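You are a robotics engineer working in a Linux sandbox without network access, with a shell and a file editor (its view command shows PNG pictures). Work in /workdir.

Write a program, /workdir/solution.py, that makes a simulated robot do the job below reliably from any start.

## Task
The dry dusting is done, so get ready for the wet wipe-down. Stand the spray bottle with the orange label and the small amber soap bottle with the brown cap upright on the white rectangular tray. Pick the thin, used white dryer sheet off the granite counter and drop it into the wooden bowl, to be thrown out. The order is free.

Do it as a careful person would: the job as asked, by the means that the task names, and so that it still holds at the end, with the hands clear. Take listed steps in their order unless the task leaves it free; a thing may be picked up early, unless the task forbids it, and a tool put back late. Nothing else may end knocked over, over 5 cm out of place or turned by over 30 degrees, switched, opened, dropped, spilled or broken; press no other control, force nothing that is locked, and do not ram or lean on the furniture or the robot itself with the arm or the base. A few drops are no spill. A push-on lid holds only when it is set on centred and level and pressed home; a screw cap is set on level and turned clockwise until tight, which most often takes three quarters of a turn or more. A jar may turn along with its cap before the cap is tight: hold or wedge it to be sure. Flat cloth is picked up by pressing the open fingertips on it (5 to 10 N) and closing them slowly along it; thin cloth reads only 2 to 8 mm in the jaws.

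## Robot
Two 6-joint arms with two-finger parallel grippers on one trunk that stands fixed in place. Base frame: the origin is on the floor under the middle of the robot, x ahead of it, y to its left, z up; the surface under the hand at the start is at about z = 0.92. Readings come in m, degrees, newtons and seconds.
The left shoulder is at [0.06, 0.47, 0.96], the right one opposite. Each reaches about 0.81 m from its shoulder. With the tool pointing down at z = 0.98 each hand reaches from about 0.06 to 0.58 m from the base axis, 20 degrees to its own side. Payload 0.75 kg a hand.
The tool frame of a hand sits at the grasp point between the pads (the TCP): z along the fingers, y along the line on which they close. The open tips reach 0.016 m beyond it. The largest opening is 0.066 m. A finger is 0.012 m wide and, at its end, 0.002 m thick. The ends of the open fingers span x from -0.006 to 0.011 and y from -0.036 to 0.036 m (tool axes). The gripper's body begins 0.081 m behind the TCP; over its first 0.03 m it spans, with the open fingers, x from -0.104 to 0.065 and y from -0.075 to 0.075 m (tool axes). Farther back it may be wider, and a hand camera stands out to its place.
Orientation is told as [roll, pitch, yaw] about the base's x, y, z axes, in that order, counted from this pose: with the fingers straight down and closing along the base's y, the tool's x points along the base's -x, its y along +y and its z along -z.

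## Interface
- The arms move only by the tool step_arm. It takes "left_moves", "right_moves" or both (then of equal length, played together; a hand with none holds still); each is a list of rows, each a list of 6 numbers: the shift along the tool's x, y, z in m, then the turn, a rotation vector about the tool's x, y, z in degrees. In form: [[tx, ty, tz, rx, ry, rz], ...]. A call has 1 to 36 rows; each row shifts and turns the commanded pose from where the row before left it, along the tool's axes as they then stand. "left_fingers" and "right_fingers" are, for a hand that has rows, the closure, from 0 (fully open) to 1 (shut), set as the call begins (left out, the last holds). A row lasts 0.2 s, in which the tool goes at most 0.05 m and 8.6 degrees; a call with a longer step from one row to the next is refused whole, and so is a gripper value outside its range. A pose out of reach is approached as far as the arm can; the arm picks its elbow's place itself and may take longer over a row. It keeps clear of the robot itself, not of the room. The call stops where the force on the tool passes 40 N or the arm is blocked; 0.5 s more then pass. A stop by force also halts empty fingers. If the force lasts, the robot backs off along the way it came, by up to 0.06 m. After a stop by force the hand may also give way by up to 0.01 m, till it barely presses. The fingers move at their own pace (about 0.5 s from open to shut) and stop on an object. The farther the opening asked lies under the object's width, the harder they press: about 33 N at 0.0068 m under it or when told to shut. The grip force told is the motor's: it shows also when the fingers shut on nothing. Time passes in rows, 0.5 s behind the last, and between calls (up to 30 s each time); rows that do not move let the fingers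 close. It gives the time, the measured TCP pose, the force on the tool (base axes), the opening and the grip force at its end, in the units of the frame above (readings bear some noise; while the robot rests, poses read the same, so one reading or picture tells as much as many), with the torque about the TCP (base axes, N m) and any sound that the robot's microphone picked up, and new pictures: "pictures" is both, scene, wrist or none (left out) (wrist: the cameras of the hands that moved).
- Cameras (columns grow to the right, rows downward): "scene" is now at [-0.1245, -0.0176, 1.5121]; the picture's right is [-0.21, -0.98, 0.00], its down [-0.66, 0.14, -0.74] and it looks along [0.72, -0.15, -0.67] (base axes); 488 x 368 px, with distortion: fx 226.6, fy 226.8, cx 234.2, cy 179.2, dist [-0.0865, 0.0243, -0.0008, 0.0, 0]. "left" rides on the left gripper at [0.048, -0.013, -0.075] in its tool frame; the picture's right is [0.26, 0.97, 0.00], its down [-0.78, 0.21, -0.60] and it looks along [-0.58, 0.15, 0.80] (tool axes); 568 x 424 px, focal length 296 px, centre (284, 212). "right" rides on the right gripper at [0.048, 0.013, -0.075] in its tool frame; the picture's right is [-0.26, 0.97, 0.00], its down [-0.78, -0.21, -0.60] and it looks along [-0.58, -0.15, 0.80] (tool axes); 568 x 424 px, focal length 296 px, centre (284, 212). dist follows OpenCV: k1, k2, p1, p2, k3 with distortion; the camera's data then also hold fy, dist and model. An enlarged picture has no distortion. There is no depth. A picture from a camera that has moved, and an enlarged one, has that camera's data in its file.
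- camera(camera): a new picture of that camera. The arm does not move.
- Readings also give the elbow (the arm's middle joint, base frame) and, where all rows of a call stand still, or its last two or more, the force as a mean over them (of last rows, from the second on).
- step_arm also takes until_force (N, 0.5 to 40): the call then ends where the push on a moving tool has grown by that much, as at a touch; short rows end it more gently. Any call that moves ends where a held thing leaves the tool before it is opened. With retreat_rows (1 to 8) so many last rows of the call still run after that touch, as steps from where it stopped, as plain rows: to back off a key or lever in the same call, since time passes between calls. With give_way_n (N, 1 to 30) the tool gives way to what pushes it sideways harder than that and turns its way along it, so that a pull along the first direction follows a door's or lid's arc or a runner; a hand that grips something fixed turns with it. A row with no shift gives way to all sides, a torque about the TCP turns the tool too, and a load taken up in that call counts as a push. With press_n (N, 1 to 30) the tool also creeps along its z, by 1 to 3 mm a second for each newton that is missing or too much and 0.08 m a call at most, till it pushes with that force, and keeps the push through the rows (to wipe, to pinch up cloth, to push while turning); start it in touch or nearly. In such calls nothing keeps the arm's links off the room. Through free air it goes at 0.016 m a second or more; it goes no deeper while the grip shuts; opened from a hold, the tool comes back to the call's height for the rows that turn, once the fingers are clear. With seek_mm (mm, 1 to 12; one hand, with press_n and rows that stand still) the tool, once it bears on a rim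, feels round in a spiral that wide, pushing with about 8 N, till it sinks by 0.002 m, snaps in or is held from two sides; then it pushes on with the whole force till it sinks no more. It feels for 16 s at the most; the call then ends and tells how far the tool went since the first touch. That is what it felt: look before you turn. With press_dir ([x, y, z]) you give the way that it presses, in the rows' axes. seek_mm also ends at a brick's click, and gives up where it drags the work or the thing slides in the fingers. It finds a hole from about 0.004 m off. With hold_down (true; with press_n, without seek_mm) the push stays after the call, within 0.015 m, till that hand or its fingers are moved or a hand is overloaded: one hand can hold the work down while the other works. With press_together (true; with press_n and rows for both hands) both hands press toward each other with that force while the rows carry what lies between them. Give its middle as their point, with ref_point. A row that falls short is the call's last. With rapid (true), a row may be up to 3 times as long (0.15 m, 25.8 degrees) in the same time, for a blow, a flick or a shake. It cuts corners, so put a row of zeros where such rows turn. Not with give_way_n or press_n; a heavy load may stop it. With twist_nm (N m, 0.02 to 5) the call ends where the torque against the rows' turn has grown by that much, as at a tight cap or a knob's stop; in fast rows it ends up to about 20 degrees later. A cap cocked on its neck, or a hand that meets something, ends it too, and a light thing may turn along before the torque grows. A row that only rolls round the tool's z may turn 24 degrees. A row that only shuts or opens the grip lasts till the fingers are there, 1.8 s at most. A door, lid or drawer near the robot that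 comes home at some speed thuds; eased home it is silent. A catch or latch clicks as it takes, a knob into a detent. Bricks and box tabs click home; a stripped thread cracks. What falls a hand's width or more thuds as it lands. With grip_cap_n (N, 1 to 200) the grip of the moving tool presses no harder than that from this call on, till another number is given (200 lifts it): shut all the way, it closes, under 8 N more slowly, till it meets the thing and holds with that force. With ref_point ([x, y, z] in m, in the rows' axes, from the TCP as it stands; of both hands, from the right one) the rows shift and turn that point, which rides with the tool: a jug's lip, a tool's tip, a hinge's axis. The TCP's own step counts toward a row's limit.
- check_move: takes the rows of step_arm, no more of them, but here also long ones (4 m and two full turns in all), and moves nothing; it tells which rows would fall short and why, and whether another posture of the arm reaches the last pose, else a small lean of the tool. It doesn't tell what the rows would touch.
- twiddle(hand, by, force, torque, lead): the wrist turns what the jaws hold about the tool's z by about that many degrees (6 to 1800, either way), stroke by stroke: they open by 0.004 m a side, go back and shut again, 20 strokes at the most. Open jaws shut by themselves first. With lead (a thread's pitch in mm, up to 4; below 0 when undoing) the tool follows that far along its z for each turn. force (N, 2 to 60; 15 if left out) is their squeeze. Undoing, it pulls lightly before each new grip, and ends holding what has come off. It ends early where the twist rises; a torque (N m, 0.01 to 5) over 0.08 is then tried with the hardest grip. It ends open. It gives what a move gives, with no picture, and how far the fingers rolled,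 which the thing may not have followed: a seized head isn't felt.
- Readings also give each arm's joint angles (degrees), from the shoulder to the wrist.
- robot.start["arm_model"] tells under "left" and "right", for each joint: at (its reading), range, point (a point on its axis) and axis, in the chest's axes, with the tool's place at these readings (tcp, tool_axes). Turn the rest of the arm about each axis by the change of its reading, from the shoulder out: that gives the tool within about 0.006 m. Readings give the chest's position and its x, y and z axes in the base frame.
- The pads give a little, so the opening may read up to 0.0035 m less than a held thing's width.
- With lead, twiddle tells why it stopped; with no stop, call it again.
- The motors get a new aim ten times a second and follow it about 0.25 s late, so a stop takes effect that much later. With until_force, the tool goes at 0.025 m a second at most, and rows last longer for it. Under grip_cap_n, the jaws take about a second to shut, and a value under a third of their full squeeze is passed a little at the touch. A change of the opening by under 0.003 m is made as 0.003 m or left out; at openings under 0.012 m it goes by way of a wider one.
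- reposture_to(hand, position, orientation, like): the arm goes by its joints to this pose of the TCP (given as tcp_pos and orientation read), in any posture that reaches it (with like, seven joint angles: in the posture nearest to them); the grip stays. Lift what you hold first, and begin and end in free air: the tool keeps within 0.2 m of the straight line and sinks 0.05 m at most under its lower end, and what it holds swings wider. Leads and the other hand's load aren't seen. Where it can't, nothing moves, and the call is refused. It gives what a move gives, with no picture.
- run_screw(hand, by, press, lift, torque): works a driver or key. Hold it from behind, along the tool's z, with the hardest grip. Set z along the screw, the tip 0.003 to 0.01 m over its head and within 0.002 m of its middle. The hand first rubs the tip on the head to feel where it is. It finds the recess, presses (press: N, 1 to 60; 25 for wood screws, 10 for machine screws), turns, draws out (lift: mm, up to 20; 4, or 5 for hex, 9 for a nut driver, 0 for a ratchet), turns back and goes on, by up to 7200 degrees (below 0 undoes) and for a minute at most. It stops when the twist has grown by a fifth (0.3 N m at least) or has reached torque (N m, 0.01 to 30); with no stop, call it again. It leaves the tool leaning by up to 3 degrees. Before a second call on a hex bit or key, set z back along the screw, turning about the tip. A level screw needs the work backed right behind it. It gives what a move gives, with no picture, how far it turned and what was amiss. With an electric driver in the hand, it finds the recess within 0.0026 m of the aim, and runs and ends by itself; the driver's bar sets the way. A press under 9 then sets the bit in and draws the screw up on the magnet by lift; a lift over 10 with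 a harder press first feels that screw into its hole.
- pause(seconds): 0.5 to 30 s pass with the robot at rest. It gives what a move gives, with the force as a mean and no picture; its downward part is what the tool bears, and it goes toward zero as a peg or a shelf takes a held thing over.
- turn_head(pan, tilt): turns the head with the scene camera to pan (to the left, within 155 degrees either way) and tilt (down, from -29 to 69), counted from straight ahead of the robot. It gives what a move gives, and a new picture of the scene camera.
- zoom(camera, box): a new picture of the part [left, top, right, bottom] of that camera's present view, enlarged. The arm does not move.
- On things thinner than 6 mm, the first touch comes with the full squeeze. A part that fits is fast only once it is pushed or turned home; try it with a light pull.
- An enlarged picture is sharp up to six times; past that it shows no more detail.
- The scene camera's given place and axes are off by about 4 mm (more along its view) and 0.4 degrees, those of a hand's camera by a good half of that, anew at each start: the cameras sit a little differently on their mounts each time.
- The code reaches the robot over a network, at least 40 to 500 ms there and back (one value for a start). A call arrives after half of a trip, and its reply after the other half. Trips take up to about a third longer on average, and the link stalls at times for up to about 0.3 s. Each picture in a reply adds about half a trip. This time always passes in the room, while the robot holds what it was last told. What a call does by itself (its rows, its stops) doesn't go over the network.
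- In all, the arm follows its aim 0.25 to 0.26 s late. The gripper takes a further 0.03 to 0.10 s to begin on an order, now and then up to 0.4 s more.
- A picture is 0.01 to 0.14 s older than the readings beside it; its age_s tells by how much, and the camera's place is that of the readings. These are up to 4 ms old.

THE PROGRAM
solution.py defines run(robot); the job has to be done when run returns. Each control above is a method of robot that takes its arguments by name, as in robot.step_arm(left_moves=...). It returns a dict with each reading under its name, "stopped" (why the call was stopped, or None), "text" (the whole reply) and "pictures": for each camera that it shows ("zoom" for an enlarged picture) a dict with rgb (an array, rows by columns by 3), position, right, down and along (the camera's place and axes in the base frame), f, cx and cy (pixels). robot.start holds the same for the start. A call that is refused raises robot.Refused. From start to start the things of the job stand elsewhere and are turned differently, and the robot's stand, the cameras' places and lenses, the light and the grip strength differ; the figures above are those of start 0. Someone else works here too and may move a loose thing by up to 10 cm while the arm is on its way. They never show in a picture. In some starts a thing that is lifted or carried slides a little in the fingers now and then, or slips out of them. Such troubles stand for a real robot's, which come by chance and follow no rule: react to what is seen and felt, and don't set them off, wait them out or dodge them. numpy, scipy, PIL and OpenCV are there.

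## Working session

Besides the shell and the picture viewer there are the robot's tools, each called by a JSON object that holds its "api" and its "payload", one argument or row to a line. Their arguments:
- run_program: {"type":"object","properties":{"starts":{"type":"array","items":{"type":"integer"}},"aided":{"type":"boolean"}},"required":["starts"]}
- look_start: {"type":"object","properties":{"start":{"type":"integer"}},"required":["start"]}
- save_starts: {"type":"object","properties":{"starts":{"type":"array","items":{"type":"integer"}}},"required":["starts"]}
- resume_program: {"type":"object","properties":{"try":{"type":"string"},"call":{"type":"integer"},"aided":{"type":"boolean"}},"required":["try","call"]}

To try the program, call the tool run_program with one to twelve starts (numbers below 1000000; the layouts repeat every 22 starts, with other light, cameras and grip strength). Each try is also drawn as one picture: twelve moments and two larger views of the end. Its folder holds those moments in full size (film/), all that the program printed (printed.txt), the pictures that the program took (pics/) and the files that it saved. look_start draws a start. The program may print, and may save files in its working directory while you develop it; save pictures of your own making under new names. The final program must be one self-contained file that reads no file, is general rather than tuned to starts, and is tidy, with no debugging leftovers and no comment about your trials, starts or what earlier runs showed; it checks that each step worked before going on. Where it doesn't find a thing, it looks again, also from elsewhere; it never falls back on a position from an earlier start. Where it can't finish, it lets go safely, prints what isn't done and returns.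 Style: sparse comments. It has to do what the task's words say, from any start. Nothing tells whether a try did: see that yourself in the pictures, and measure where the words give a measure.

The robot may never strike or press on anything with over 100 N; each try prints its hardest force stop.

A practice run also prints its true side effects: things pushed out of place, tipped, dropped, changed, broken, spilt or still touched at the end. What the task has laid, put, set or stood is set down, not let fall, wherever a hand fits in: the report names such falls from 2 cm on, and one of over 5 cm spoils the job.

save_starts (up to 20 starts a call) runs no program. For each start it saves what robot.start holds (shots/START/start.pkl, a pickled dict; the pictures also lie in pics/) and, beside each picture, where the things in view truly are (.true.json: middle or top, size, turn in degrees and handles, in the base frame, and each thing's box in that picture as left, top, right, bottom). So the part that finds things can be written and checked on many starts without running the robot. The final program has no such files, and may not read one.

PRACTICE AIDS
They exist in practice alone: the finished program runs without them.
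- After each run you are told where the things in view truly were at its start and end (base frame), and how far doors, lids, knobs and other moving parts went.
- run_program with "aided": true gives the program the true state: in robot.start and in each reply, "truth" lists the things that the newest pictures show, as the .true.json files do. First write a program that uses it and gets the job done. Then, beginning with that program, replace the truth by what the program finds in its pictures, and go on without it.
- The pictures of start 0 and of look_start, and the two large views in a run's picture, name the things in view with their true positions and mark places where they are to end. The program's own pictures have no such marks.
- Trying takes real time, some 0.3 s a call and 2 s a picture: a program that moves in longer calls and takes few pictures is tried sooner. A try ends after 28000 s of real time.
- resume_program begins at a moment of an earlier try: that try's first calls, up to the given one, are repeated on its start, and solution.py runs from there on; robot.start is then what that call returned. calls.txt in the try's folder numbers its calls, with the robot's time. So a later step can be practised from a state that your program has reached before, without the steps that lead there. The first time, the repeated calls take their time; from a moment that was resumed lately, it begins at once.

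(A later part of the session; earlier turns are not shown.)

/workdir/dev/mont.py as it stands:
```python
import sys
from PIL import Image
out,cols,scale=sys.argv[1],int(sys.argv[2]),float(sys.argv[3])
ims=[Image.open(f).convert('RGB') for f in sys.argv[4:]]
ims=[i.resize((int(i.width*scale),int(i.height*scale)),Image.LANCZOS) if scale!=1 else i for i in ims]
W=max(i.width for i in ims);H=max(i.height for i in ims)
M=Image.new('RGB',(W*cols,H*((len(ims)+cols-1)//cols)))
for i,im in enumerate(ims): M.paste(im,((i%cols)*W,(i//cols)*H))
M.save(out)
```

View /workdir/pics/a.png

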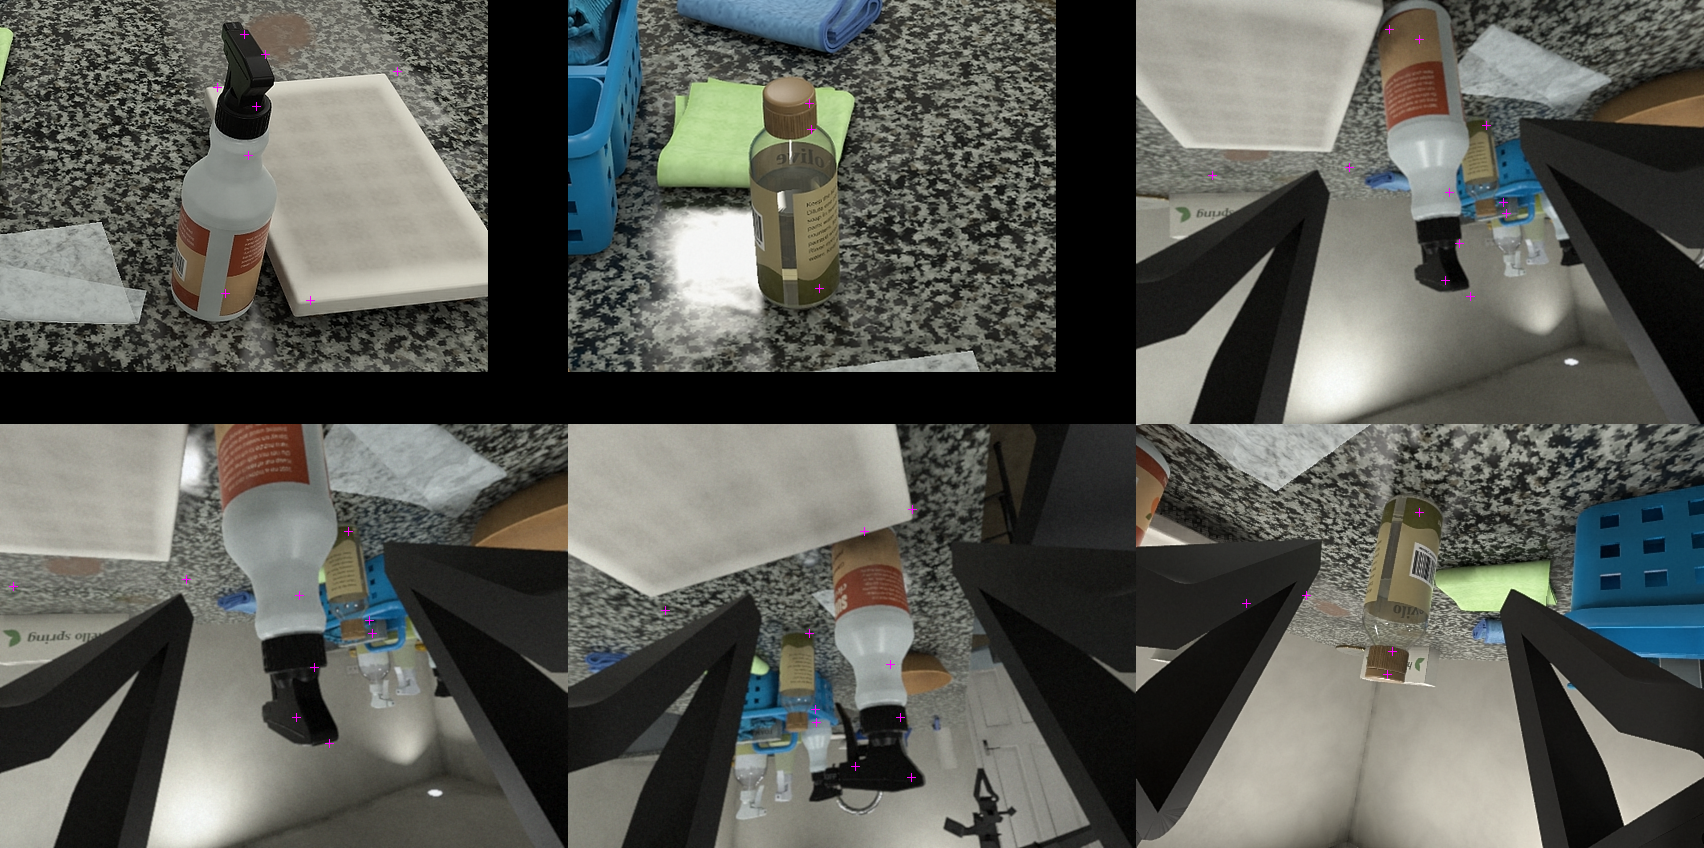

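```bash
cd /workdir; cat > dev/t2.py <<'E'
import pickle,numpy as np,cv2,time
from scipy.spatial.transform import Rotation as Rot
from scipy.optimize import least_squares
D='runs/003_start0/'
Z=0.92
class Cam:
    def __init__(s,pic):
        s.p=np.array(pic['position'],float); s.R=np.array([pic['right'],pic['down'],pic['along']],float).T
        u,_,vt=np.linalg.svd(s.R); s.R=u@vt
        s.f=pic['f']; s.c=np.array([pic['cx'],pic['cy']]); s.rgb=pic['rgb']
    def proj(s,P):
        d=(np.asarray(P,float)-s.p)@s.R
        return s.c+s.f*d[...,:2]/np.maximum(d[...,2:],1e-3)
def ortho(cam,x0,y0,n,res,img):
    X,Y=np.meshgrid(x0+res*np.arange(n),y0+res*np.arange(n))
    P=np.stack([X,Y,np.full_like(X,Z)],-1)
    uv=cam.proj(P).astype(np.float32)
    return cv2.remap(img,uv[...,0],uv[...,1],cv2.INTER_CUBIC)
def L(n,c): 
    r=pickle.load(open(D+n+'.pkl','rb')); return r,Cam(r['pictures'][c])
def flat(g,s):
    g=cv2.GaussianBlur(g.astype(np.float32),(0,0),1.0); m=cv2.GaussianBlur(g,(0,0),s); d=g-m
    return d/np.sqrt(cv2.GaussianBlur(d*d,(0,0),s)+25)
_,ref=L('z_all','zoom')
out=[]
for n,h in [('w0','right'),('w1','right'),('w2','right'),('w3','right'),('l0','left')]:
    r,c=L(n,h); t=time.time()
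    a=c.R[:,2].copy(); a[2]=0; a/=np.linalg.norm(a)
    ctr=c.p+a*0.28; res=0.0015; N=400; x0,y0=ctr[0]-0.3,ctr[1]-0.3
    A=flat(ortho(ref,x0,y0,N,res,cv2.cvtColor(ref.rgb,cv2.COLOR_RGB2GRAY)),8)
    B=flat(ortho(c,x0,y0,N,res,cv2.cvtColor(c.rgb,cv2.COLOR_RGB2GRAY)),8)
    A8,B8=[np.clip(128+55*x,0,255).astype(np.uint8) for x in (A,B)]
    out.append(np.vstack([A8,B8]))
    s=cv2.SIFT_create(contrastThreshold=0.03)
    def det(I):
        k=s.detect(I); u={}
        for q in k: q.angle=0; u[(round(q.pt[0],1),round(q.pt[1],1))]=q
        k,d=s.compute(I,list(u.values())); return np.array([q.pt for q in k]),d
    ka,da=det(A8); kb,db=det(B8)
    mask=(np.linalg.norm(kb[:,None]-ka[None],axis=2)<70).astype(np.uint8)
    m=[p[0] for p in cv2.BFMatcher().knnMatch(db,da,2,mask=mask) if len(p)==2 and p[0].distance<0.85*p[1].distance]
    Pa=np.array([[*(ka[q.trainIdx]*res+[x0,y0]),Z] for q in m]); Pb=np.array([[*(kb[q.queryIdx]*res+[x0,y0]),Z] for q in m])
    H,inl=cv2.findHomography(Pb[:,:2],Pa[:,:2],cv2.RANSAC,0.003,maxIters=5000); inl=inl.ravel()>0
    tcp=np.array(r[h+'_tcp_pos']); rays=Pb[inl]-c.p
    def f(x):
        dR=Rot.from_rotvec(x[:3]).as_matrix(); p=tcp+x[3:]+dR@(c.p-tcp); d=rays@dR.T
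        return ((p+d*((Z-p[2])/d[:,2:]))-Pa[inl])[:,:2].ravel()*1000
    o=least_squares(f,np.zeros(6),loss='soft_l1')
    print(n,len(m),inl.sum(),'rot',np.degrees(o.x[:3]).round(1),'tcp off mm',(o.x[3:]*1000).round(1),'rms',np.sqrt(np.mean(o.fun**2)).round(2),round(time.time()-t,2))
cv2.imwrite('pics/a.png',np.hstack(out[:4]))
E
python3 dev/t2.py
```

```text
w0 440 356 rot [-1.5 -3.3  4.7] tcp off mm [ 3.  12.7  0.7] rms 0.64 0.42
w1 271 177 rot [-2.4 -3.6  4.2] tcp off mm [ 1.6 14.7  2.8] rms 0.63 0.22
w2 209 153 rot [-2.6 -3.6  4.5] tcp off mm [ 3.2 13.8  0.7] rms 0.77 0.25
w3 413 356 rot [-1.7 -3.4  4.1] tcp off mm [-0.7 11.8 -2.2] rms 0.69 0.23
l0 513 450 rot [ 1.4 -0.6 -0.8] tcp off mm [ 2.4 19.6  6.9] rms 0.66 0.25
```

View /workdir/pics/a.png

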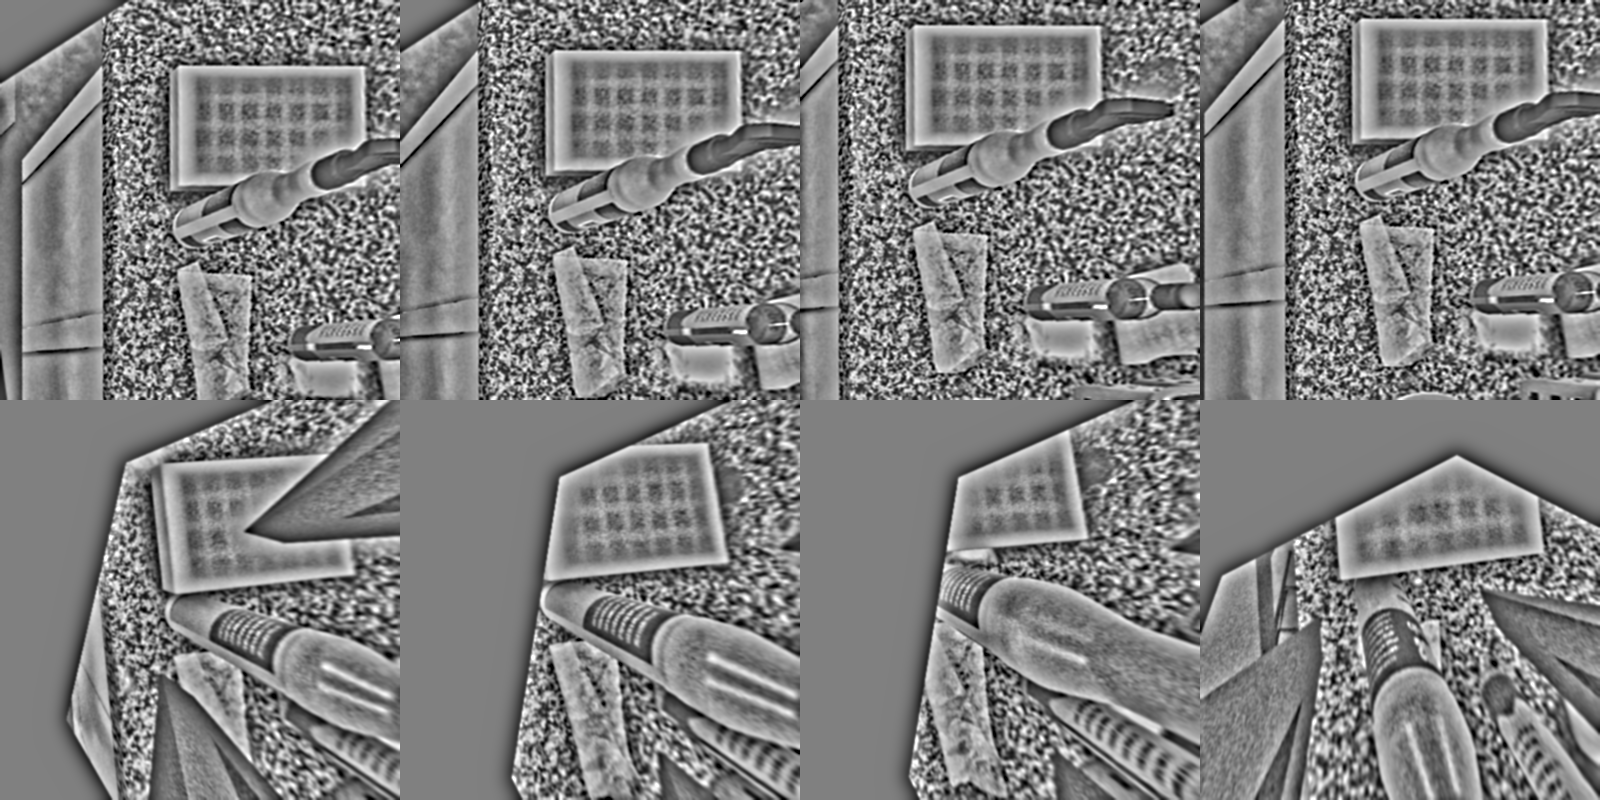

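```bash
cd /workdir
cat > dev/p1_geom.py <<'E'
"""Stands the spray bottle and the soap bottle on the tray and puts the dryer sheet in the bowl.

All places are in the frame of the scene camera. A hand finds its true pose in that frame by
matching the granite's speckle in its own picture against the scene camera's.
"""
from dataclasses import dataclass, replace

import cv2
import numpy as np
from scipy.optimize import least_squares
from scipy.spatial.transform import Rotation

COUNTER = 0.92
UP = np.array([0.0, 0.0, 1.0])
FINGERS_DOWN = np.diag([-1.0, 1.0, -1.0])


class Trouble(Exception):
    """A step did not work; the job goes on from a fresh look."""


def unit(v):
    return v / np.maximum(np.linalg.norm(v, axis=-1, keepdims=True), 1e-9)


def dot(a, b):
    return np.sum(a * b, axis=-1)


def level(angle):
    return np.stack([np.cos(angle), np.sin(angle), np.zeros_like(angle)], axis=-1)


def bearing(v):
    return np.arctan2(v[..., 1], v[..., 0])


def turn(rotvec):
    return Rotation.from_rotvec(rotvec).as_matrix()


def rotvec(matrix):
    return Rotation.from_matrix(matrix).as_rotvec()


def tool_axes(heading, dip):
    """Fingers pointing along a heading and dipping below level (radians), closing level."""
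    return turn(UP * heading) @ turn([0.0, dip - np.pi / 2, 0.0]) @ FINGERS_DOWN


def grid(*axes):
    return np.stack(np.meshgrid(*axes, indexing="ij"), axis=-1).reshape(-1, len(axes))


@dataclass
class Pose:
    """Place and axes of a tool, or a stack of them."""
    p: np.ndarray
    R: np.ndarray

    def shifted(self, by):
        return Pose(self.p + by, self.R)

    def backed(self, distance):
        return self.shifted(-distance * self.R[..., 2])

    def __getitem__(self, i):
        return Pose(self.p[i], self.R[i])


def stack(poses):
    return Pose(np.concatenate([q.p.reshape(-1, 3) for q in poses]),
                np.concatenate([q.R.reshape(-1, 3, 3) for q in poses]))


def steps_between(a, b, step, step_deg):
    angle = np.degrees(np.linalg.norm(rotvec(a.R.T @ b.R)))
    return int(np.ceil(max(np.linalg.norm(b.p - a.p) / step, angle / step_deg, 1.0)))


def line(a, b, step=0.01):
    n = steps_between(a, b, step, 2.0)
    t = np.linspace(0.0, 1.0, n + 1)[:, None]
    return Pose(a.p + t * (b.p - a.p), a.R @ turn(t * rotvec(a.R.T @ b.R)))

E
cat > dev/p3_arm.py <<'E'

class Arm:
    """Kinematics and motion of one arm, in true poses."""

    def __init__(self, link, side):
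        self.link, self.side = link, side
        model = link.robot.start["arm_model"][side]
        point = np.array(model["point"])
        self.shoulder = point[1] + link.robot.start["chest position"]
        self.upper = np.linalg.norm(point[3] - point[1])
        self.fore = np.linalg.norm(point[5] - point[3])
        self.hand = np.linalg.norm(model["tcp"] - point[5])
        self.lowest = np.radians(model["range"][1][1] - model["at"][1]) + np.arcsin(
            (point[3] - point[1]) @ level(bearing(point[5] - point[1])) / self.upper)
        self.offset, self.twist = np.zeros(3), np.eye(3)
        outward = np.sign(self.shoulder[1])
        self.rest = Pose(self.shoulder + [0.21, 0.05 * outward, 0.29],
                         tool_axes(0.2 * outward, np.radians(60)))

    def reading(self, name):
        return self.link.last[f"{self.side}_{name}"]

    def read_pose(self):
        axes = Rotation.from_euler("xyz", self.reading("orientation"), degrees=True).as_matrix()
        return Pose(np.array(self.reading("tcp_pos")), axes @ FINGERS_DOWN)

    def pose(self):
        read = self.read_pose()
        return Pose(read.p + self.offset, read.R @ self.twist)

    def as_read(self, pose):
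        return Pose(pose.p - self.offset, pose.R @ self.twist.T)

    def posture(self, poses):
        """Elbow, wrist and the room (degrees) left to the nearest joint limit or singularity."""
        poses = self.as_read(poses)
        fingers = poses.R[..., 2]
        wrist = poses.p - self.hand * fingers
        span = wrist - self.shoulder
        out, far = level(bearing(span)), np.linalg.norm(span, axis=-1)
        cos_open = (self.upper ** 2 + far ** 2 - self.fore ** 2) / (2 * self.upper * far)
        opening = np.arccos(np.clip(cos_open, -1, 1))
        lean = np.arctan2(dot(span, out), span[..., 2]) - opening
        elbow = self.shoulder + self.upper * (np.sin(lean)[..., None] * out + np.cos(lean)[..., None] * UP)
        fore, across = unit(wrist - elbow), np.cross(UP, out)
        hinge = unit(np.cross(fore, fingers))
        bend = np.degrees(np.arccos(np.clip(dot(fore, fingers), -1, 1)))
        swivel = np.degrees(np.arccos(np.clip(dot(hinge, across), -1, 1)))
        roll = np.degrees(np.arccos(np.clip(dot(hinge, poses.R[..., 1]), -1, 1)))
        room = np.minimum.reduce([
            2 * (np.degrees(opening) - 7), np.degrees(self.lowest - lean) - 2, 72 - np.degrees(opening),
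            bend - 10, 123 - bend, 115 - swivel, 168 - roll, 400 * (dot(span, out) - 0.07),
            100 - np.abs(np.degrees(bearing(span)))])
        return elbow, wrist, room

    def swing(self, a, b):
        """A path on which the wrist turns round the shoulder, so that it stays within reach."""
        ends = []
        for pose in (a, b):
            span = pose.p - self.hand * pose.R[:, 2] - self.shoulder
            back = turn(-UP * bearing(span))
            ends.append((bearing(span), back @ span, back @ pose.R))
        (yaw0, span0, axes0), (yaw1, span1, axes1) = ends
        t = np.linspace(0.0, 1.0, steps_between(a, b, 0.012, 2.5) + 1)[:, None]
        yaw = turn((yaw0 + t * (yaw1 - yaw0)) * UP)
        axes = yaw @ axes0 @ turn(t * rotvec(axes0.T @ axes1))
        wrist = self.shoulder + np.einsum("nij,nj->ni", yaw, span0 + t * (span1 - span0))
        return Pose(wrist + self.hand * axes[..., 2], axes)

    def step(self, rows, fingers=None, **options):
        options[f"{self.side}_moves"] = np.asarray(rows, float).tolist()
        if fingers is not None:
            options[f"{self.side}_fingers"] = float(fingers)
        return self.link.call("step_arm", **options)["stopped"]

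    def follow(self, path, speed=0.15, **options):
        """Runs along a path that begins where the hand is. Returns why it stopped early, if it did."""
        path = self.as_read(path)
        turns = rotvec(path.R[:-1].transpose(0, 2, 1) @ path.R[1:])
        lengths = np.maximum(np.linalg.norm(np.diff(path.p, axis=0), axis=1), 0.3 * np.linalg.norm(turns, axis=1))
        along = np.r_[0.0, np.cumsum(lengths + 1e-9)]
        t = np.linspace(0.0, 1.0, int(np.ceil(along[-1] / (0.2 * speed) * 1.25)) + 1)[1:]
        marks = np.interp(t - np.sin(2 * np.pi * t) / (8 * np.pi), along / along[-1], np.arange(len(along)))
        rows, last = [], path[0]
        for mark in marks:
            i = min(int(mark), len(turns) - 1)
            here = Pose(path.p[i] + (mark - i) * (path.p[i + 1] - path.p[i]), path.R[i] @ turn((mark - i) * turns[i]))
            rows.append(np.r_[last.R.T @ (here.p - last.p), np.degrees(rotvec(last.R.T @ here.R))])
            last = here
        for first in range(0, len(rows), 36):
            stopped = self.step(rows[first:first + 36], **options)
            if stopped:
                return stopped
        return None

    def run(self, path, speed=0.15, **options):
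        stopped = self.follow(path, speed, **options)
        if stopped:
            raise Trouble(f"the {self.side} arm was stopped: {stopped}")

    def slide(self, goal, speed=0.06, within=None):
        """Goes straight to a pose and, if asked, takes up what the soft joints fall short."""
        self.run(line(self.pose(), goal), speed)
        if within:
            self.settle(goal, within)

    def settle(self, goal, within):
        for _ in range(4):
            now = self.pose()
            if np.linalg.norm(goal.p - now.p) < within and np.linalg.norm(rotvec(now.R.T @ goal.R)) < 0.025:
                break
            self.run(line(now, goal), 0.05)

    def grip(self, closure, rows=2, **options):
        self.step(np.zeros((rows, 6)), fingers=closure, **options)
        return self.reading("grip_width")


class Link:
    """The robot and its newest readings."""

    def __init__(self, robot):
        self.robot, self.last = robot, dict(robot.start)

    def call(self, control, **arguments):
        try:
            reply = getattr(self.robot, control)(**arguments)
        except self.robot.Refused as refusal:
            raise Trouble(f"{control} was refused: {refusal}") from refusal
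        self.last.update(reply)
        return reply

E
cat dev/p1_geom.py dev/p3_arm.py > solution.py; cat >> solution.py <<'E'
import pickle
def run(robot):
    link = Link(robot)
    T = {}
    for t in robot.start['truth']:
        if 'centre' in t: T.setdefault(t['name'], t)
    arms = {s: Arm(link, s) for s in ('left','right')}
    for arm in arms.values():
        now = arm.pose(); span = (now.p - arm.shoulder)*[1,1,0]
        up = now.shifted(0.05*UP - unit(span)*max(0, np.linalg.norm(span)-0.32))
        path = stack([line(now, up), arm.swing(up, arm.rest)])
        print(arm.side, arm.lowest, arm.posture(path)[2].min())
        arm.run(path, 0.18)
    r = link.call('turn_head', pan=robot.start['head pan, tilt'][0]/2, tilt=40)
    pic = r['pictures']['scene']; H,W = pic['rgb'].shape[:2]
    out = {'scene': pic, 'tiles': [], 'wrist': []}
    w = max(W*pic['f']/760, 0.36*W); h = w*H/W
    for top in (pic['cy']-0.93*h, pic['cy']-0.07*h):
        for left in np.linspace(0, W-w, 3):
            r = link.call('zoom', camera='scene', box=[int(left), int(top), int(left+w), int(top+h)])
            out['tiles'].append(r['pictures']['zoom'])
            for t in r['truth']:
                if 'centre' in t: T.setdefault(t['name'], t)
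    def shot(arm, name):
        r = link.call('camera', camera=arm.side)
        out['wrist'].append((name, arm.side, r['pictures'][arm.side], arm.read_pose().p, arm.read_pose().R))
    for arm in arms.values():
        s = np.sign(arm.shoulder[1])
        goal = Pose(np.array([0.27, 0.22*s, 1.23]), tool_axes(-0.6*s, np.radians(75)))
        path = arm.swing(arm.pose(), goal); print('survey', arm.posture(path)[2].min())
        arm.run(path, 0.18); shot(arm, 'survey')
        for name, z, dip in (('surface spray bottle',1.058,38),('soap bottle',1.01,40)):
            if name not in T: continue
            c = np.array(T[name]['centre']); c[2] = z
            if (name == 'soap bottle') != (arm.side == 'left'): continue
            g = Pose(c, tool_axes(bearing(c-arm.shoulder), np.radians(dip)))
            if name == 'soap bottle' and c[1] < -0.06: continue
            pre = g.backed(0.13)
            hi = pre.shifted(UP*(1.22-pre.p[2]))
            path = stack([arm.swing(arm.pose(), hi), line(hi, pre), line(pre, g.backed(0.06))])
            room = arm.posture(path)[2].min(); print(name, room)
            if room < -3: continue
            arm.run(arm.swing(arm.pose(), hi)); arm.slide(pre, 0.1, 0.004); shot(arm, name)
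            arm.slide(g.backed(0.06), within=0.003); shot(arm, name)
            arm.slide(pre); arm.slide(hi, 0.1)
        arm.run(arm.swing(arm.pose(), arm.rest), 0.18)
    out['truth'] = T
    pickle.dump(out, open('data.pkl','wb'))
E
```

```text
(no output)
```

{"api": "run_program", "payload": {
  "starts": [1,10,18,5],
  "aided": true
}}

```text
start 1: the program ran to its end; ended at 52 s after 34 calls; force stops 0; side effects: none; picture: runs/004_start1/film.png
truly, at the start (base frame, m): surface spray bottle middle [0.34, 0.03, 1.011], turned 180.0 degrees; decor riser top [0.42, -0.1, 0.959], turned 0.0 degrees; soap bottle middle [0.418, 0.035, 0.99], turned -12.0 degrees; used dryer sheet middle [0.371, 0.196, 0.925], its own corners [[0.339, 0.082, 0.933], [0.43, 0.099, 0.92], [0.392, 0.277, 0.955], [0.411, 0.268, 0.932]], 62% lying open; wooden bowl middle [0.366, 0.463, 0.946], turned -112.0 degrees; surface spray head middle [0.346, 0.03, 1.039], turned 180.0 degrees; flip lid middle [0.418, 0.035, 1.067], turned to -0.0 degrees (shut 0.0, open 150.0); countertop bin middle [0.565, -0.405, 0.995], turned 0.0 degrees; window spray trigger middle [0.561, 0.465, 1.137], turned to -0.0 degrees (shut 0.0, open 17.0); window spray head middle [0.59, 0.467, 1.061], turned 4.0 degrees; decor riser middle [0.42, -0.1, 0.94], turned 0.0 degrees; window spray bottle middle [0.598, 0.468, 1.032], turned 4.0 degrees
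truly, at the end (base frame, m): surface spray bottle middle [0.339, 0.031, 1.011], turned -177.0 degrees; decor riser top [0.42, -0.1, 0.959], turned 0.0 degrees; soap bottle middle [0.418, 0.035, 0.99], turned -12.0 degrees; used dryer sheet middle [0.371, 0.196, 0.925], its own corners [[0.339, 0.082, 0.933], [0.43, 0.099, 0.92], [0.392, 0.277, 0.955], [0.411, 0.268, 0.932]], 62% lying open; wooden bowl middle [0.366, 0.463, 0.946], turned -112.0 degrees; window spray nozzle middle [0.546, 0.464, 1.166], turned to -0.0 degrees (shut -90.0, open 0.0); window spray trigger middle [0.561, 0.465, 1.137], turned to -0.0 degrees (shut 0.0, open 17.0); window spray head middle [0.59, 0.467, 1.061], turned 4.0 degrees; window spray bottle middle [0.598, 0.468, 1.032], turned 4.0 degrees; countertop bin middle [0.565, -0.405, 0.995], turned 0.0 degrees; degreaser spray head middle [0.674, 0.458, 1.058], turned 76.0 degrees; degreaser spray trigger middle [0.669, 0.437, 1.139], turned to -0.0 degrees (shut 0.0, open 17.0)
truly, parts that move: flip lid turns from 0 (shut) to 150 (open) degrees: -0 at the start, -0 to -0 on the way, -0 at the end; window spray trigger turns from 0 (shut) to 17 (open) degrees: -0 at the start, -0 to -0 on the way, -0 at the end; window spray nozzle turns from -90 (shut) to 0 (open) degrees: -0 at the start, -0 to -0 on the way, -0 at the end; degreaser spray trigger turns from 0 (shut) to 17 (open) degrees: -0 at the start, -0 to -0 on the way, -0 at the end; degreaser spray nozzle turns from -90 (shut) to 0 (open) degrees: -90 at the start, -90 to -90 on the way, -90 at the end; surface spray nozzle turns from -90 (shut) to 0 (open) degrees: -0 at the start, -0 to -0 on the way, -0 at the end; surface spray trigger turns from 0 (shut) to 17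 (open) degrees: -0 at the start, -0 to -0 on the way, -0 at the end
left 1.4176526435811 2.7665990488879544
right 1.4178331652825436 4.127465590728477
survey 15.57101173684923
soap bottle 14.633505134829221
survey 15.55492708230561
surface spray bottle 15.393391382354736

start 10: the program ran to its end; ended at 57 s after 32 calls; force stops 0; side effects: none; picture: runs/004_start10/film.png
truly, at the start (base frame, m): surface spray bottle middle [0.34, 0.03, 1.011], turned 180.0 degrees; decor riser top [0.42, -0.1, 0.959], turned 0.0 degrees; soap bottle middle [0.498, 0.196, 0.99], turned 123.0 degrees; used dryer sheet middle [0.371, 0.196, 0.925], its own corners [[0.339, 0.082, 0.933], [0.43, 0.099, 0.92], [0.392, 0.277, 0.955], [0.411, 0.268, 0.932]], 62% lying open; wooden bowl middle [0.386, 0.454, 0.946], turned 66.0 degrees; surface spray head middle [0.346, 0.03, 1.039], turned 180.0 degrees; flip lid middle [0.498, 0.196, 1.067], turned to -0.0 degrees (shut 0.0, open 150.0); cap middle [0.498, 0.196, 1.055], turned 123.0 degrees; countertop bin middle [0.565, -0.405, 0.995], turned 0.0 degrees; decor riser middle [0.42, -0.1, 0.94], turned 0.0 degrees; window spray bottle middle [0.598, 0.468, 1.032], turned 4.0 degrees; degreaser spray trigger middle [0.669, 0.437, 1.139], turned to -0.0 degrees (shut 0.0, open 17.0)
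truly, at the end (base frame, m): surface spray bottle middle [0.34, 0.03, 1.011], turned 180.0 degrees; decor riser top [0.42, -0.1, 0.959], turned 0.0 degrees; soap bottle middle [0.498, 0.196, 0.99], turned 123.0 degrees; used dryer sheet middle [0.371, 0.196, 0.925], its own corners [[0.339, 0.082, 0.933], [0.43, 0.099, 0.92], [0.392, 0.277, 0.955], [0.411, 0.268, 0.932]], 62% lying open; wooden bowl middle [0.386, 0.454, 0.946], turned 66.0 degrees; window spray nozzle middle [0.546, 0.464, 1.166], turned to -0.0 degrees (shut -90.0, open 0.0); window spray trigger middle [0.561, 0.465, 1.137], turned to -0.0 degrees (shut 0.0, open 17.0); window spray head middle [0.59, 0.467, 1.061], turned 4.0 degrees; window spray bottle middle [0.598, 0.468, 1.032], turned 4.0 degrees; countertop bin middle [0.565, -0.405, 0.995], turned 0.0 degrees; degreaser spray head middle [0.674, 0.458, 1.058], turned 76.0 degrees; degreaser spray trigger middle [0.669, 0.437, 1.139], turned to -0.0 degrees (shut 0.0, open 17.0); flip lid middle [0.498, 0.196, 1.067], turned to -0.0 degrees (shut 0.0, open 150.0); cap middle [0.498, 0.196, 1.055], turned 123.0 degrees
truly, parts that move: flip lid turns from 0 (shut) to 150 (open) degrees: -0 at the start, -0 to -0 on the way, -0 at the end; degreaser spray trigger turns from 0 (shut) to 17 (open) degrees: -0 at the start, -0 to -0 on the way, -0 at the end; window spray nozzle turns from -90 (shut) to 0 (open) degrees: -0 at the start, -0 to -0 on the way, -0 at the end; window spray trigger turns from 0 (shut) to 17 (open) degrees: -0 at the start, -0 to -0 on the way, -0 at the end; degreaser spray nozzle turns from -90 (shut) to 0 (open) degrees: -90 at the start, -90 to -90 on the way, -90 at the end; surface spray nozzle turns from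 -90 (shut) to 0 (open) degrees: -0 at the start, -0 to -0 on the way, -0 at the end; box flap turns from 0 (shut) to 170 (open) degrees: -0 at the start, -0 to -0 on the way, -0 at the end; refill spray trigger turns from 0 (shut) to 17 (open) degrees: -0 at the start, -0 to -0 on the way, -0 at the end
left 1.4176093045854055 2.64200396258623
right 1.4176332540083036 4.090641558321067
survey 15.51472220942945
soap bottle 13.11458905790284
survey 15.53804609274681
surface spray bottle 15.614976246029485

start 18: the program ran to its end; ended at 40 s after 23 calls; force stops 0; side effects: none; picture: runs/004_start18/film.png
truly, at the start (base frame, m): surface spray bottle middle [0.39, -0.22, 1.011], turned 180.0 degrees; decor riser top [0.47, -0.35, 0.959], turned 0.0 degrees; soap bottle middle [0.663, -0.164, 0.99], turned 148.0 degrees; used dryer sheet middle [0.421, -0.054, 0.925], its own corners [[0.389, -0.168, 0.933], [0.48, -0.151, 0.92], [0.442, 0.027, 0.955], [0.461, 0.018, 0.932]], 62% lying open; wooden bowl middle [0.386, 0.281, 0.946], turned 3.0 degrees; surface spray head middle [0.396, -0.22, 1.039], turned 180.0 degrees; surface spray nozzle middle [0.431, -0.22, 1.131], turned to -0.0 degrees (shut -90.0, open 0.0); decor riser middle [0.47, -0.35, 0.94], turned 0.0 degrees; window spray nozzle middle [0.596, 0.214, 1.166], turned to -0.0 degrees (shut -90.0, open 0.0); window spray trigger middle [0.611, 0.215, 1.137], turned to -0.0 degrees (shut 0.0, open 17.0); flip lid middle [0.663, -0.164, 1.067], turned to -0.0 degrees (shut 0.0, open 150.0); cap middle [0.663, -0.164, 1.055], turned 148.0 degrees; window spray head middle [0.64, 0.217, 1.061], turned 4.0 degrees
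truly, at the end (base frame, m): surface spray bottle middle [0.39, -0.22, 1.011], turned 180.0 degrees; decor riser top [0.47, -0.35, 0.959], turned 0.0 degrees; soap bottle middle [0.663, -0.164, 0.99], turned 148.0 degrees; used dryer sheet middle [0.421, -0.054, 0.925], its own corners [[0.389, -0.168, 0.933], [0.48, -0.151, 0.92], [0.442, 0.027, 0.955], [0.461, 0.018, 0.932]], 62% lying open; wooden bowl middle [0.386, 0.281, 0.946], turned 3.0 degrees; surface spray head middle [0.396, -0.22, 1.039], turned 180.0 degrees; surface spray trigger middle [0.418, -0.22, 1.103], turned to -0.0 degrees (shut 0.0, open 17.0); decor riser middle [0.47, -0.35, 0.94], turned 0.0 degrees; window spray nozzle middle [0.596, 0.214, 1.166], turned to -0.0 degrees (shut -90.0, open 0.0)
truly, parts that move: surface spray nozzle turns from -90 (shut) to 0 (open) degrees: -0 at the start, -0 to -0 on the way, -0 at the end; window spray nozzle turns from -90 (shut) to 0 (open) degrees: -0 at the start, -0 to -0 on the way, -0 at the end; window spray trigger turns from 0 (shut) to 17 (open) degrees: -0 at the start, -0 to -0 on the way, -0 at the end; flip lid turns from 0 (shut) to 150 (open) degrees: -0 at the start, -0 to -0 on the way, -0 at the end; surface spray trigger turns from 0 (shut) to 17 (open) degrees: -0 at the start, -0 to -0 on the way, -0 at the end
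left 1.4178074004726646 4.134645063865008
right 1.4175390792786255 2.566437150820832
survey 15.55722148462165
survey 15.553376691853899
surface spray bottle 15.465299334027975

start 5: the program ran to its end; ended at 51 s after 35 calls; force stops 0; side effects: none; picture: runs/004_start5/film.png
truly, at the start (base frame, m): surface spray bottle middle [0.39, 0.03, 1.011], turned 180.0 degrees; decor riser top [0.47, -0.1, 0.959], turned 0.0 degrees; soap bottle middle [0.579, 0.21, 0.99], turned 109.0 degrees; used dryer sheet middle [0.421, 0.196, 0.925], its own corners [[0.389, 0.082, 0.933], [0.48, 0.099, 0.92], [0.442, 0.277, 0.955], [0.461, 0.268, 0.932]], 62% lying open; wooden bowl middle [0.393, 0.432, 0.946], turned -18.0 degrees; surface spray head middle [0.396, 0.03, 1.039], turned 180.0 degrees; flip lid middle [0.579, 0.21, 1.067], turned to -0.0 degrees (shut 0.0, open 150.0); cap middle [0.579, 0.21, 1.055], turned 108.0 degrees; countertop bin middle [0.615, -0.405, 0.995], turned 0.0 degrees; decor riser middle [0.47, -0.1, 0.94], turned 0.0 degrees
truly, at the end (base frame, m): surface spray bottle middle [0.39, 0.03, 1.011], turned 180.0 degrees; decor riser top [0.47, -0.1, 0.959], turned 0.0 degrees; soap bottle middle [0.579, 0.21, 0.99], turned 109.0 degrees; used dryer sheet middle [0.421, 0.196, 0.925], its own corners [[0.389, 0.082, 0.933], [0.48, 0.099, 0.92], [0.442, 0.277, 0.955], [0.461, 0.268, 0.932]], 62% lying open; wooden bowl middle [0.393, 0.432, 0.946], turned -18.0 degrees; window spray trigger middle [0.611, 0.465, 1.137], turned to -0.0 degrees (shut 0.0, open 17.0); window spray head middle [0.64, 0.467, 1.061], turned 4.0 degrees; countertop bin middle [0.615, -0.405, 0.995], turned 0.0 degrees
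truly, parts that move: flip lid turns from 0 (shut) to 150 (open) degrees: -0 at the start, -0 to -0 on the way, -0 at the end; window spray trigger turns from 0 (shut) to 17 (open) degrees: -0 at the start, -0 to -0 on the way, -0 at the end; window spray nozzle turns from -90 (shut) to 0 (open) degrees: -0 at the start, -0 to -0 on the way, -0 at the end; surface spray nozzle turns from -90 (shut) to 0 (open) degrees: -0 at the start, -0 to -0 on the way, -0 at the end; surface spray trigger turns from 0 (shut) to 17 (open) degrees: -0 at the start, -0 to -0 on the way, -0 at the end; degreaser spray trigger turns from 0 (shut) to 17 (open) degrees: -0 at the start, -0 to -0 on the way, -0 at the end; box flap turns from 0 (shut) to 170 (open) degrees: -0 at the start, -0 to -0 on the way, -0 at the end; degreaser spray nozzle turns from -90 (shut) to 0 (open) degrees: -90 at the start, -90 to -90 on the way, -90 at the end
left 1.4175920865028377 2.6440058744307606
right 1.4176379113156763 4.0347594651954495
survey 15.538246264003973
soap bottle 15.37570649203667
survey 15.526170887619799
surface spray bottle 16.288808275237272
```

```bash
cd /workdir; cat > dev/t3.py <<'E'
import pickle,numpy as np,cv2,sys
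rows=[]
for s in (1,10,18,5):
    d=pickle.load(open(f'runs/004_start{s}/data.pkl','rb'))
    F=700.;T=d['tiles']
    lo=np.min([[-t['cx']/t['f'],-t['cy']/t['f']] for t in T],0); hi=np.max([[(t['rgb'].shape[1]-1-t['cx'])/t['f'],(t['rgb'].shape[0]-1-t['cy'])/t['f']] for t in T],0)
    size=((hi-lo)*F).astype(int); c=-lo*F
    can=np.zeros((size[1],size[0],3),np.uint8)
    for t in T:
        k=F/t['f']; M=np.array([[k,0,c[0]-k*t['cx']],[0,k,c[1]-k*t['cy']]])
        cv2.warpAffine(t['rgb'],M,tuple(map(int,size)),can,cv2.INTER_LINEAR,cv2.BORDER_TRANSPARENT)
    print(s,size,[round(t['f']) for t in T],[w[0] for w in d['wrist']])
    o=np.zeros((640,1700,3),np.uint8); o[:min(640,size[1]),:min(1700,size[0])]=can[:640,:1700]; rows.append(o)
cv2.imwrite('pics/a.png',np.vstack(rows[1:3])[...,::-1])
ims=[]
for s in (1,10):
    d=pickle.load(open(f'runs/004_start{s}/data.pkl','rb'))
    ims+= [cv2.resize(w[2]['rgb'],None,fx=.75,fy=.75,interpolation=cv2.INTER_AREA) for w in d['wrist']]
cv2.imwrite('pics/b.png',np.vstack([np.hstack(ims[i:i+4]) for i in (0,4,8)])[...,::-1])
E
python3 dev/t3.py
```

```text
1 [1471  760] [635, 678, 625, 633, 677, 623] ['survey', 'soap bottle', 'soap bottle', 'survey', 'surface spray bottle', 'surface spray bottle']
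10 [1304  691] [700, 737, 688, 698, 736, 686] ['survey', 'soap bottle', 'soap bottle', 'survey', 'surface spray bottle', 'surface spray bottle']
18 [1624  838] [574, 613, 567, 572, 612, 565] ['survey', 'survey', 'surface spray bottle', 'surface spray bottle']
5 [1673  862] [557, 594, 551, 555, 593, 549] ['survey', 'soap bottle', 'soap bottle', 'survey', 'surface spray bottle', 'surface spray bottle']
```

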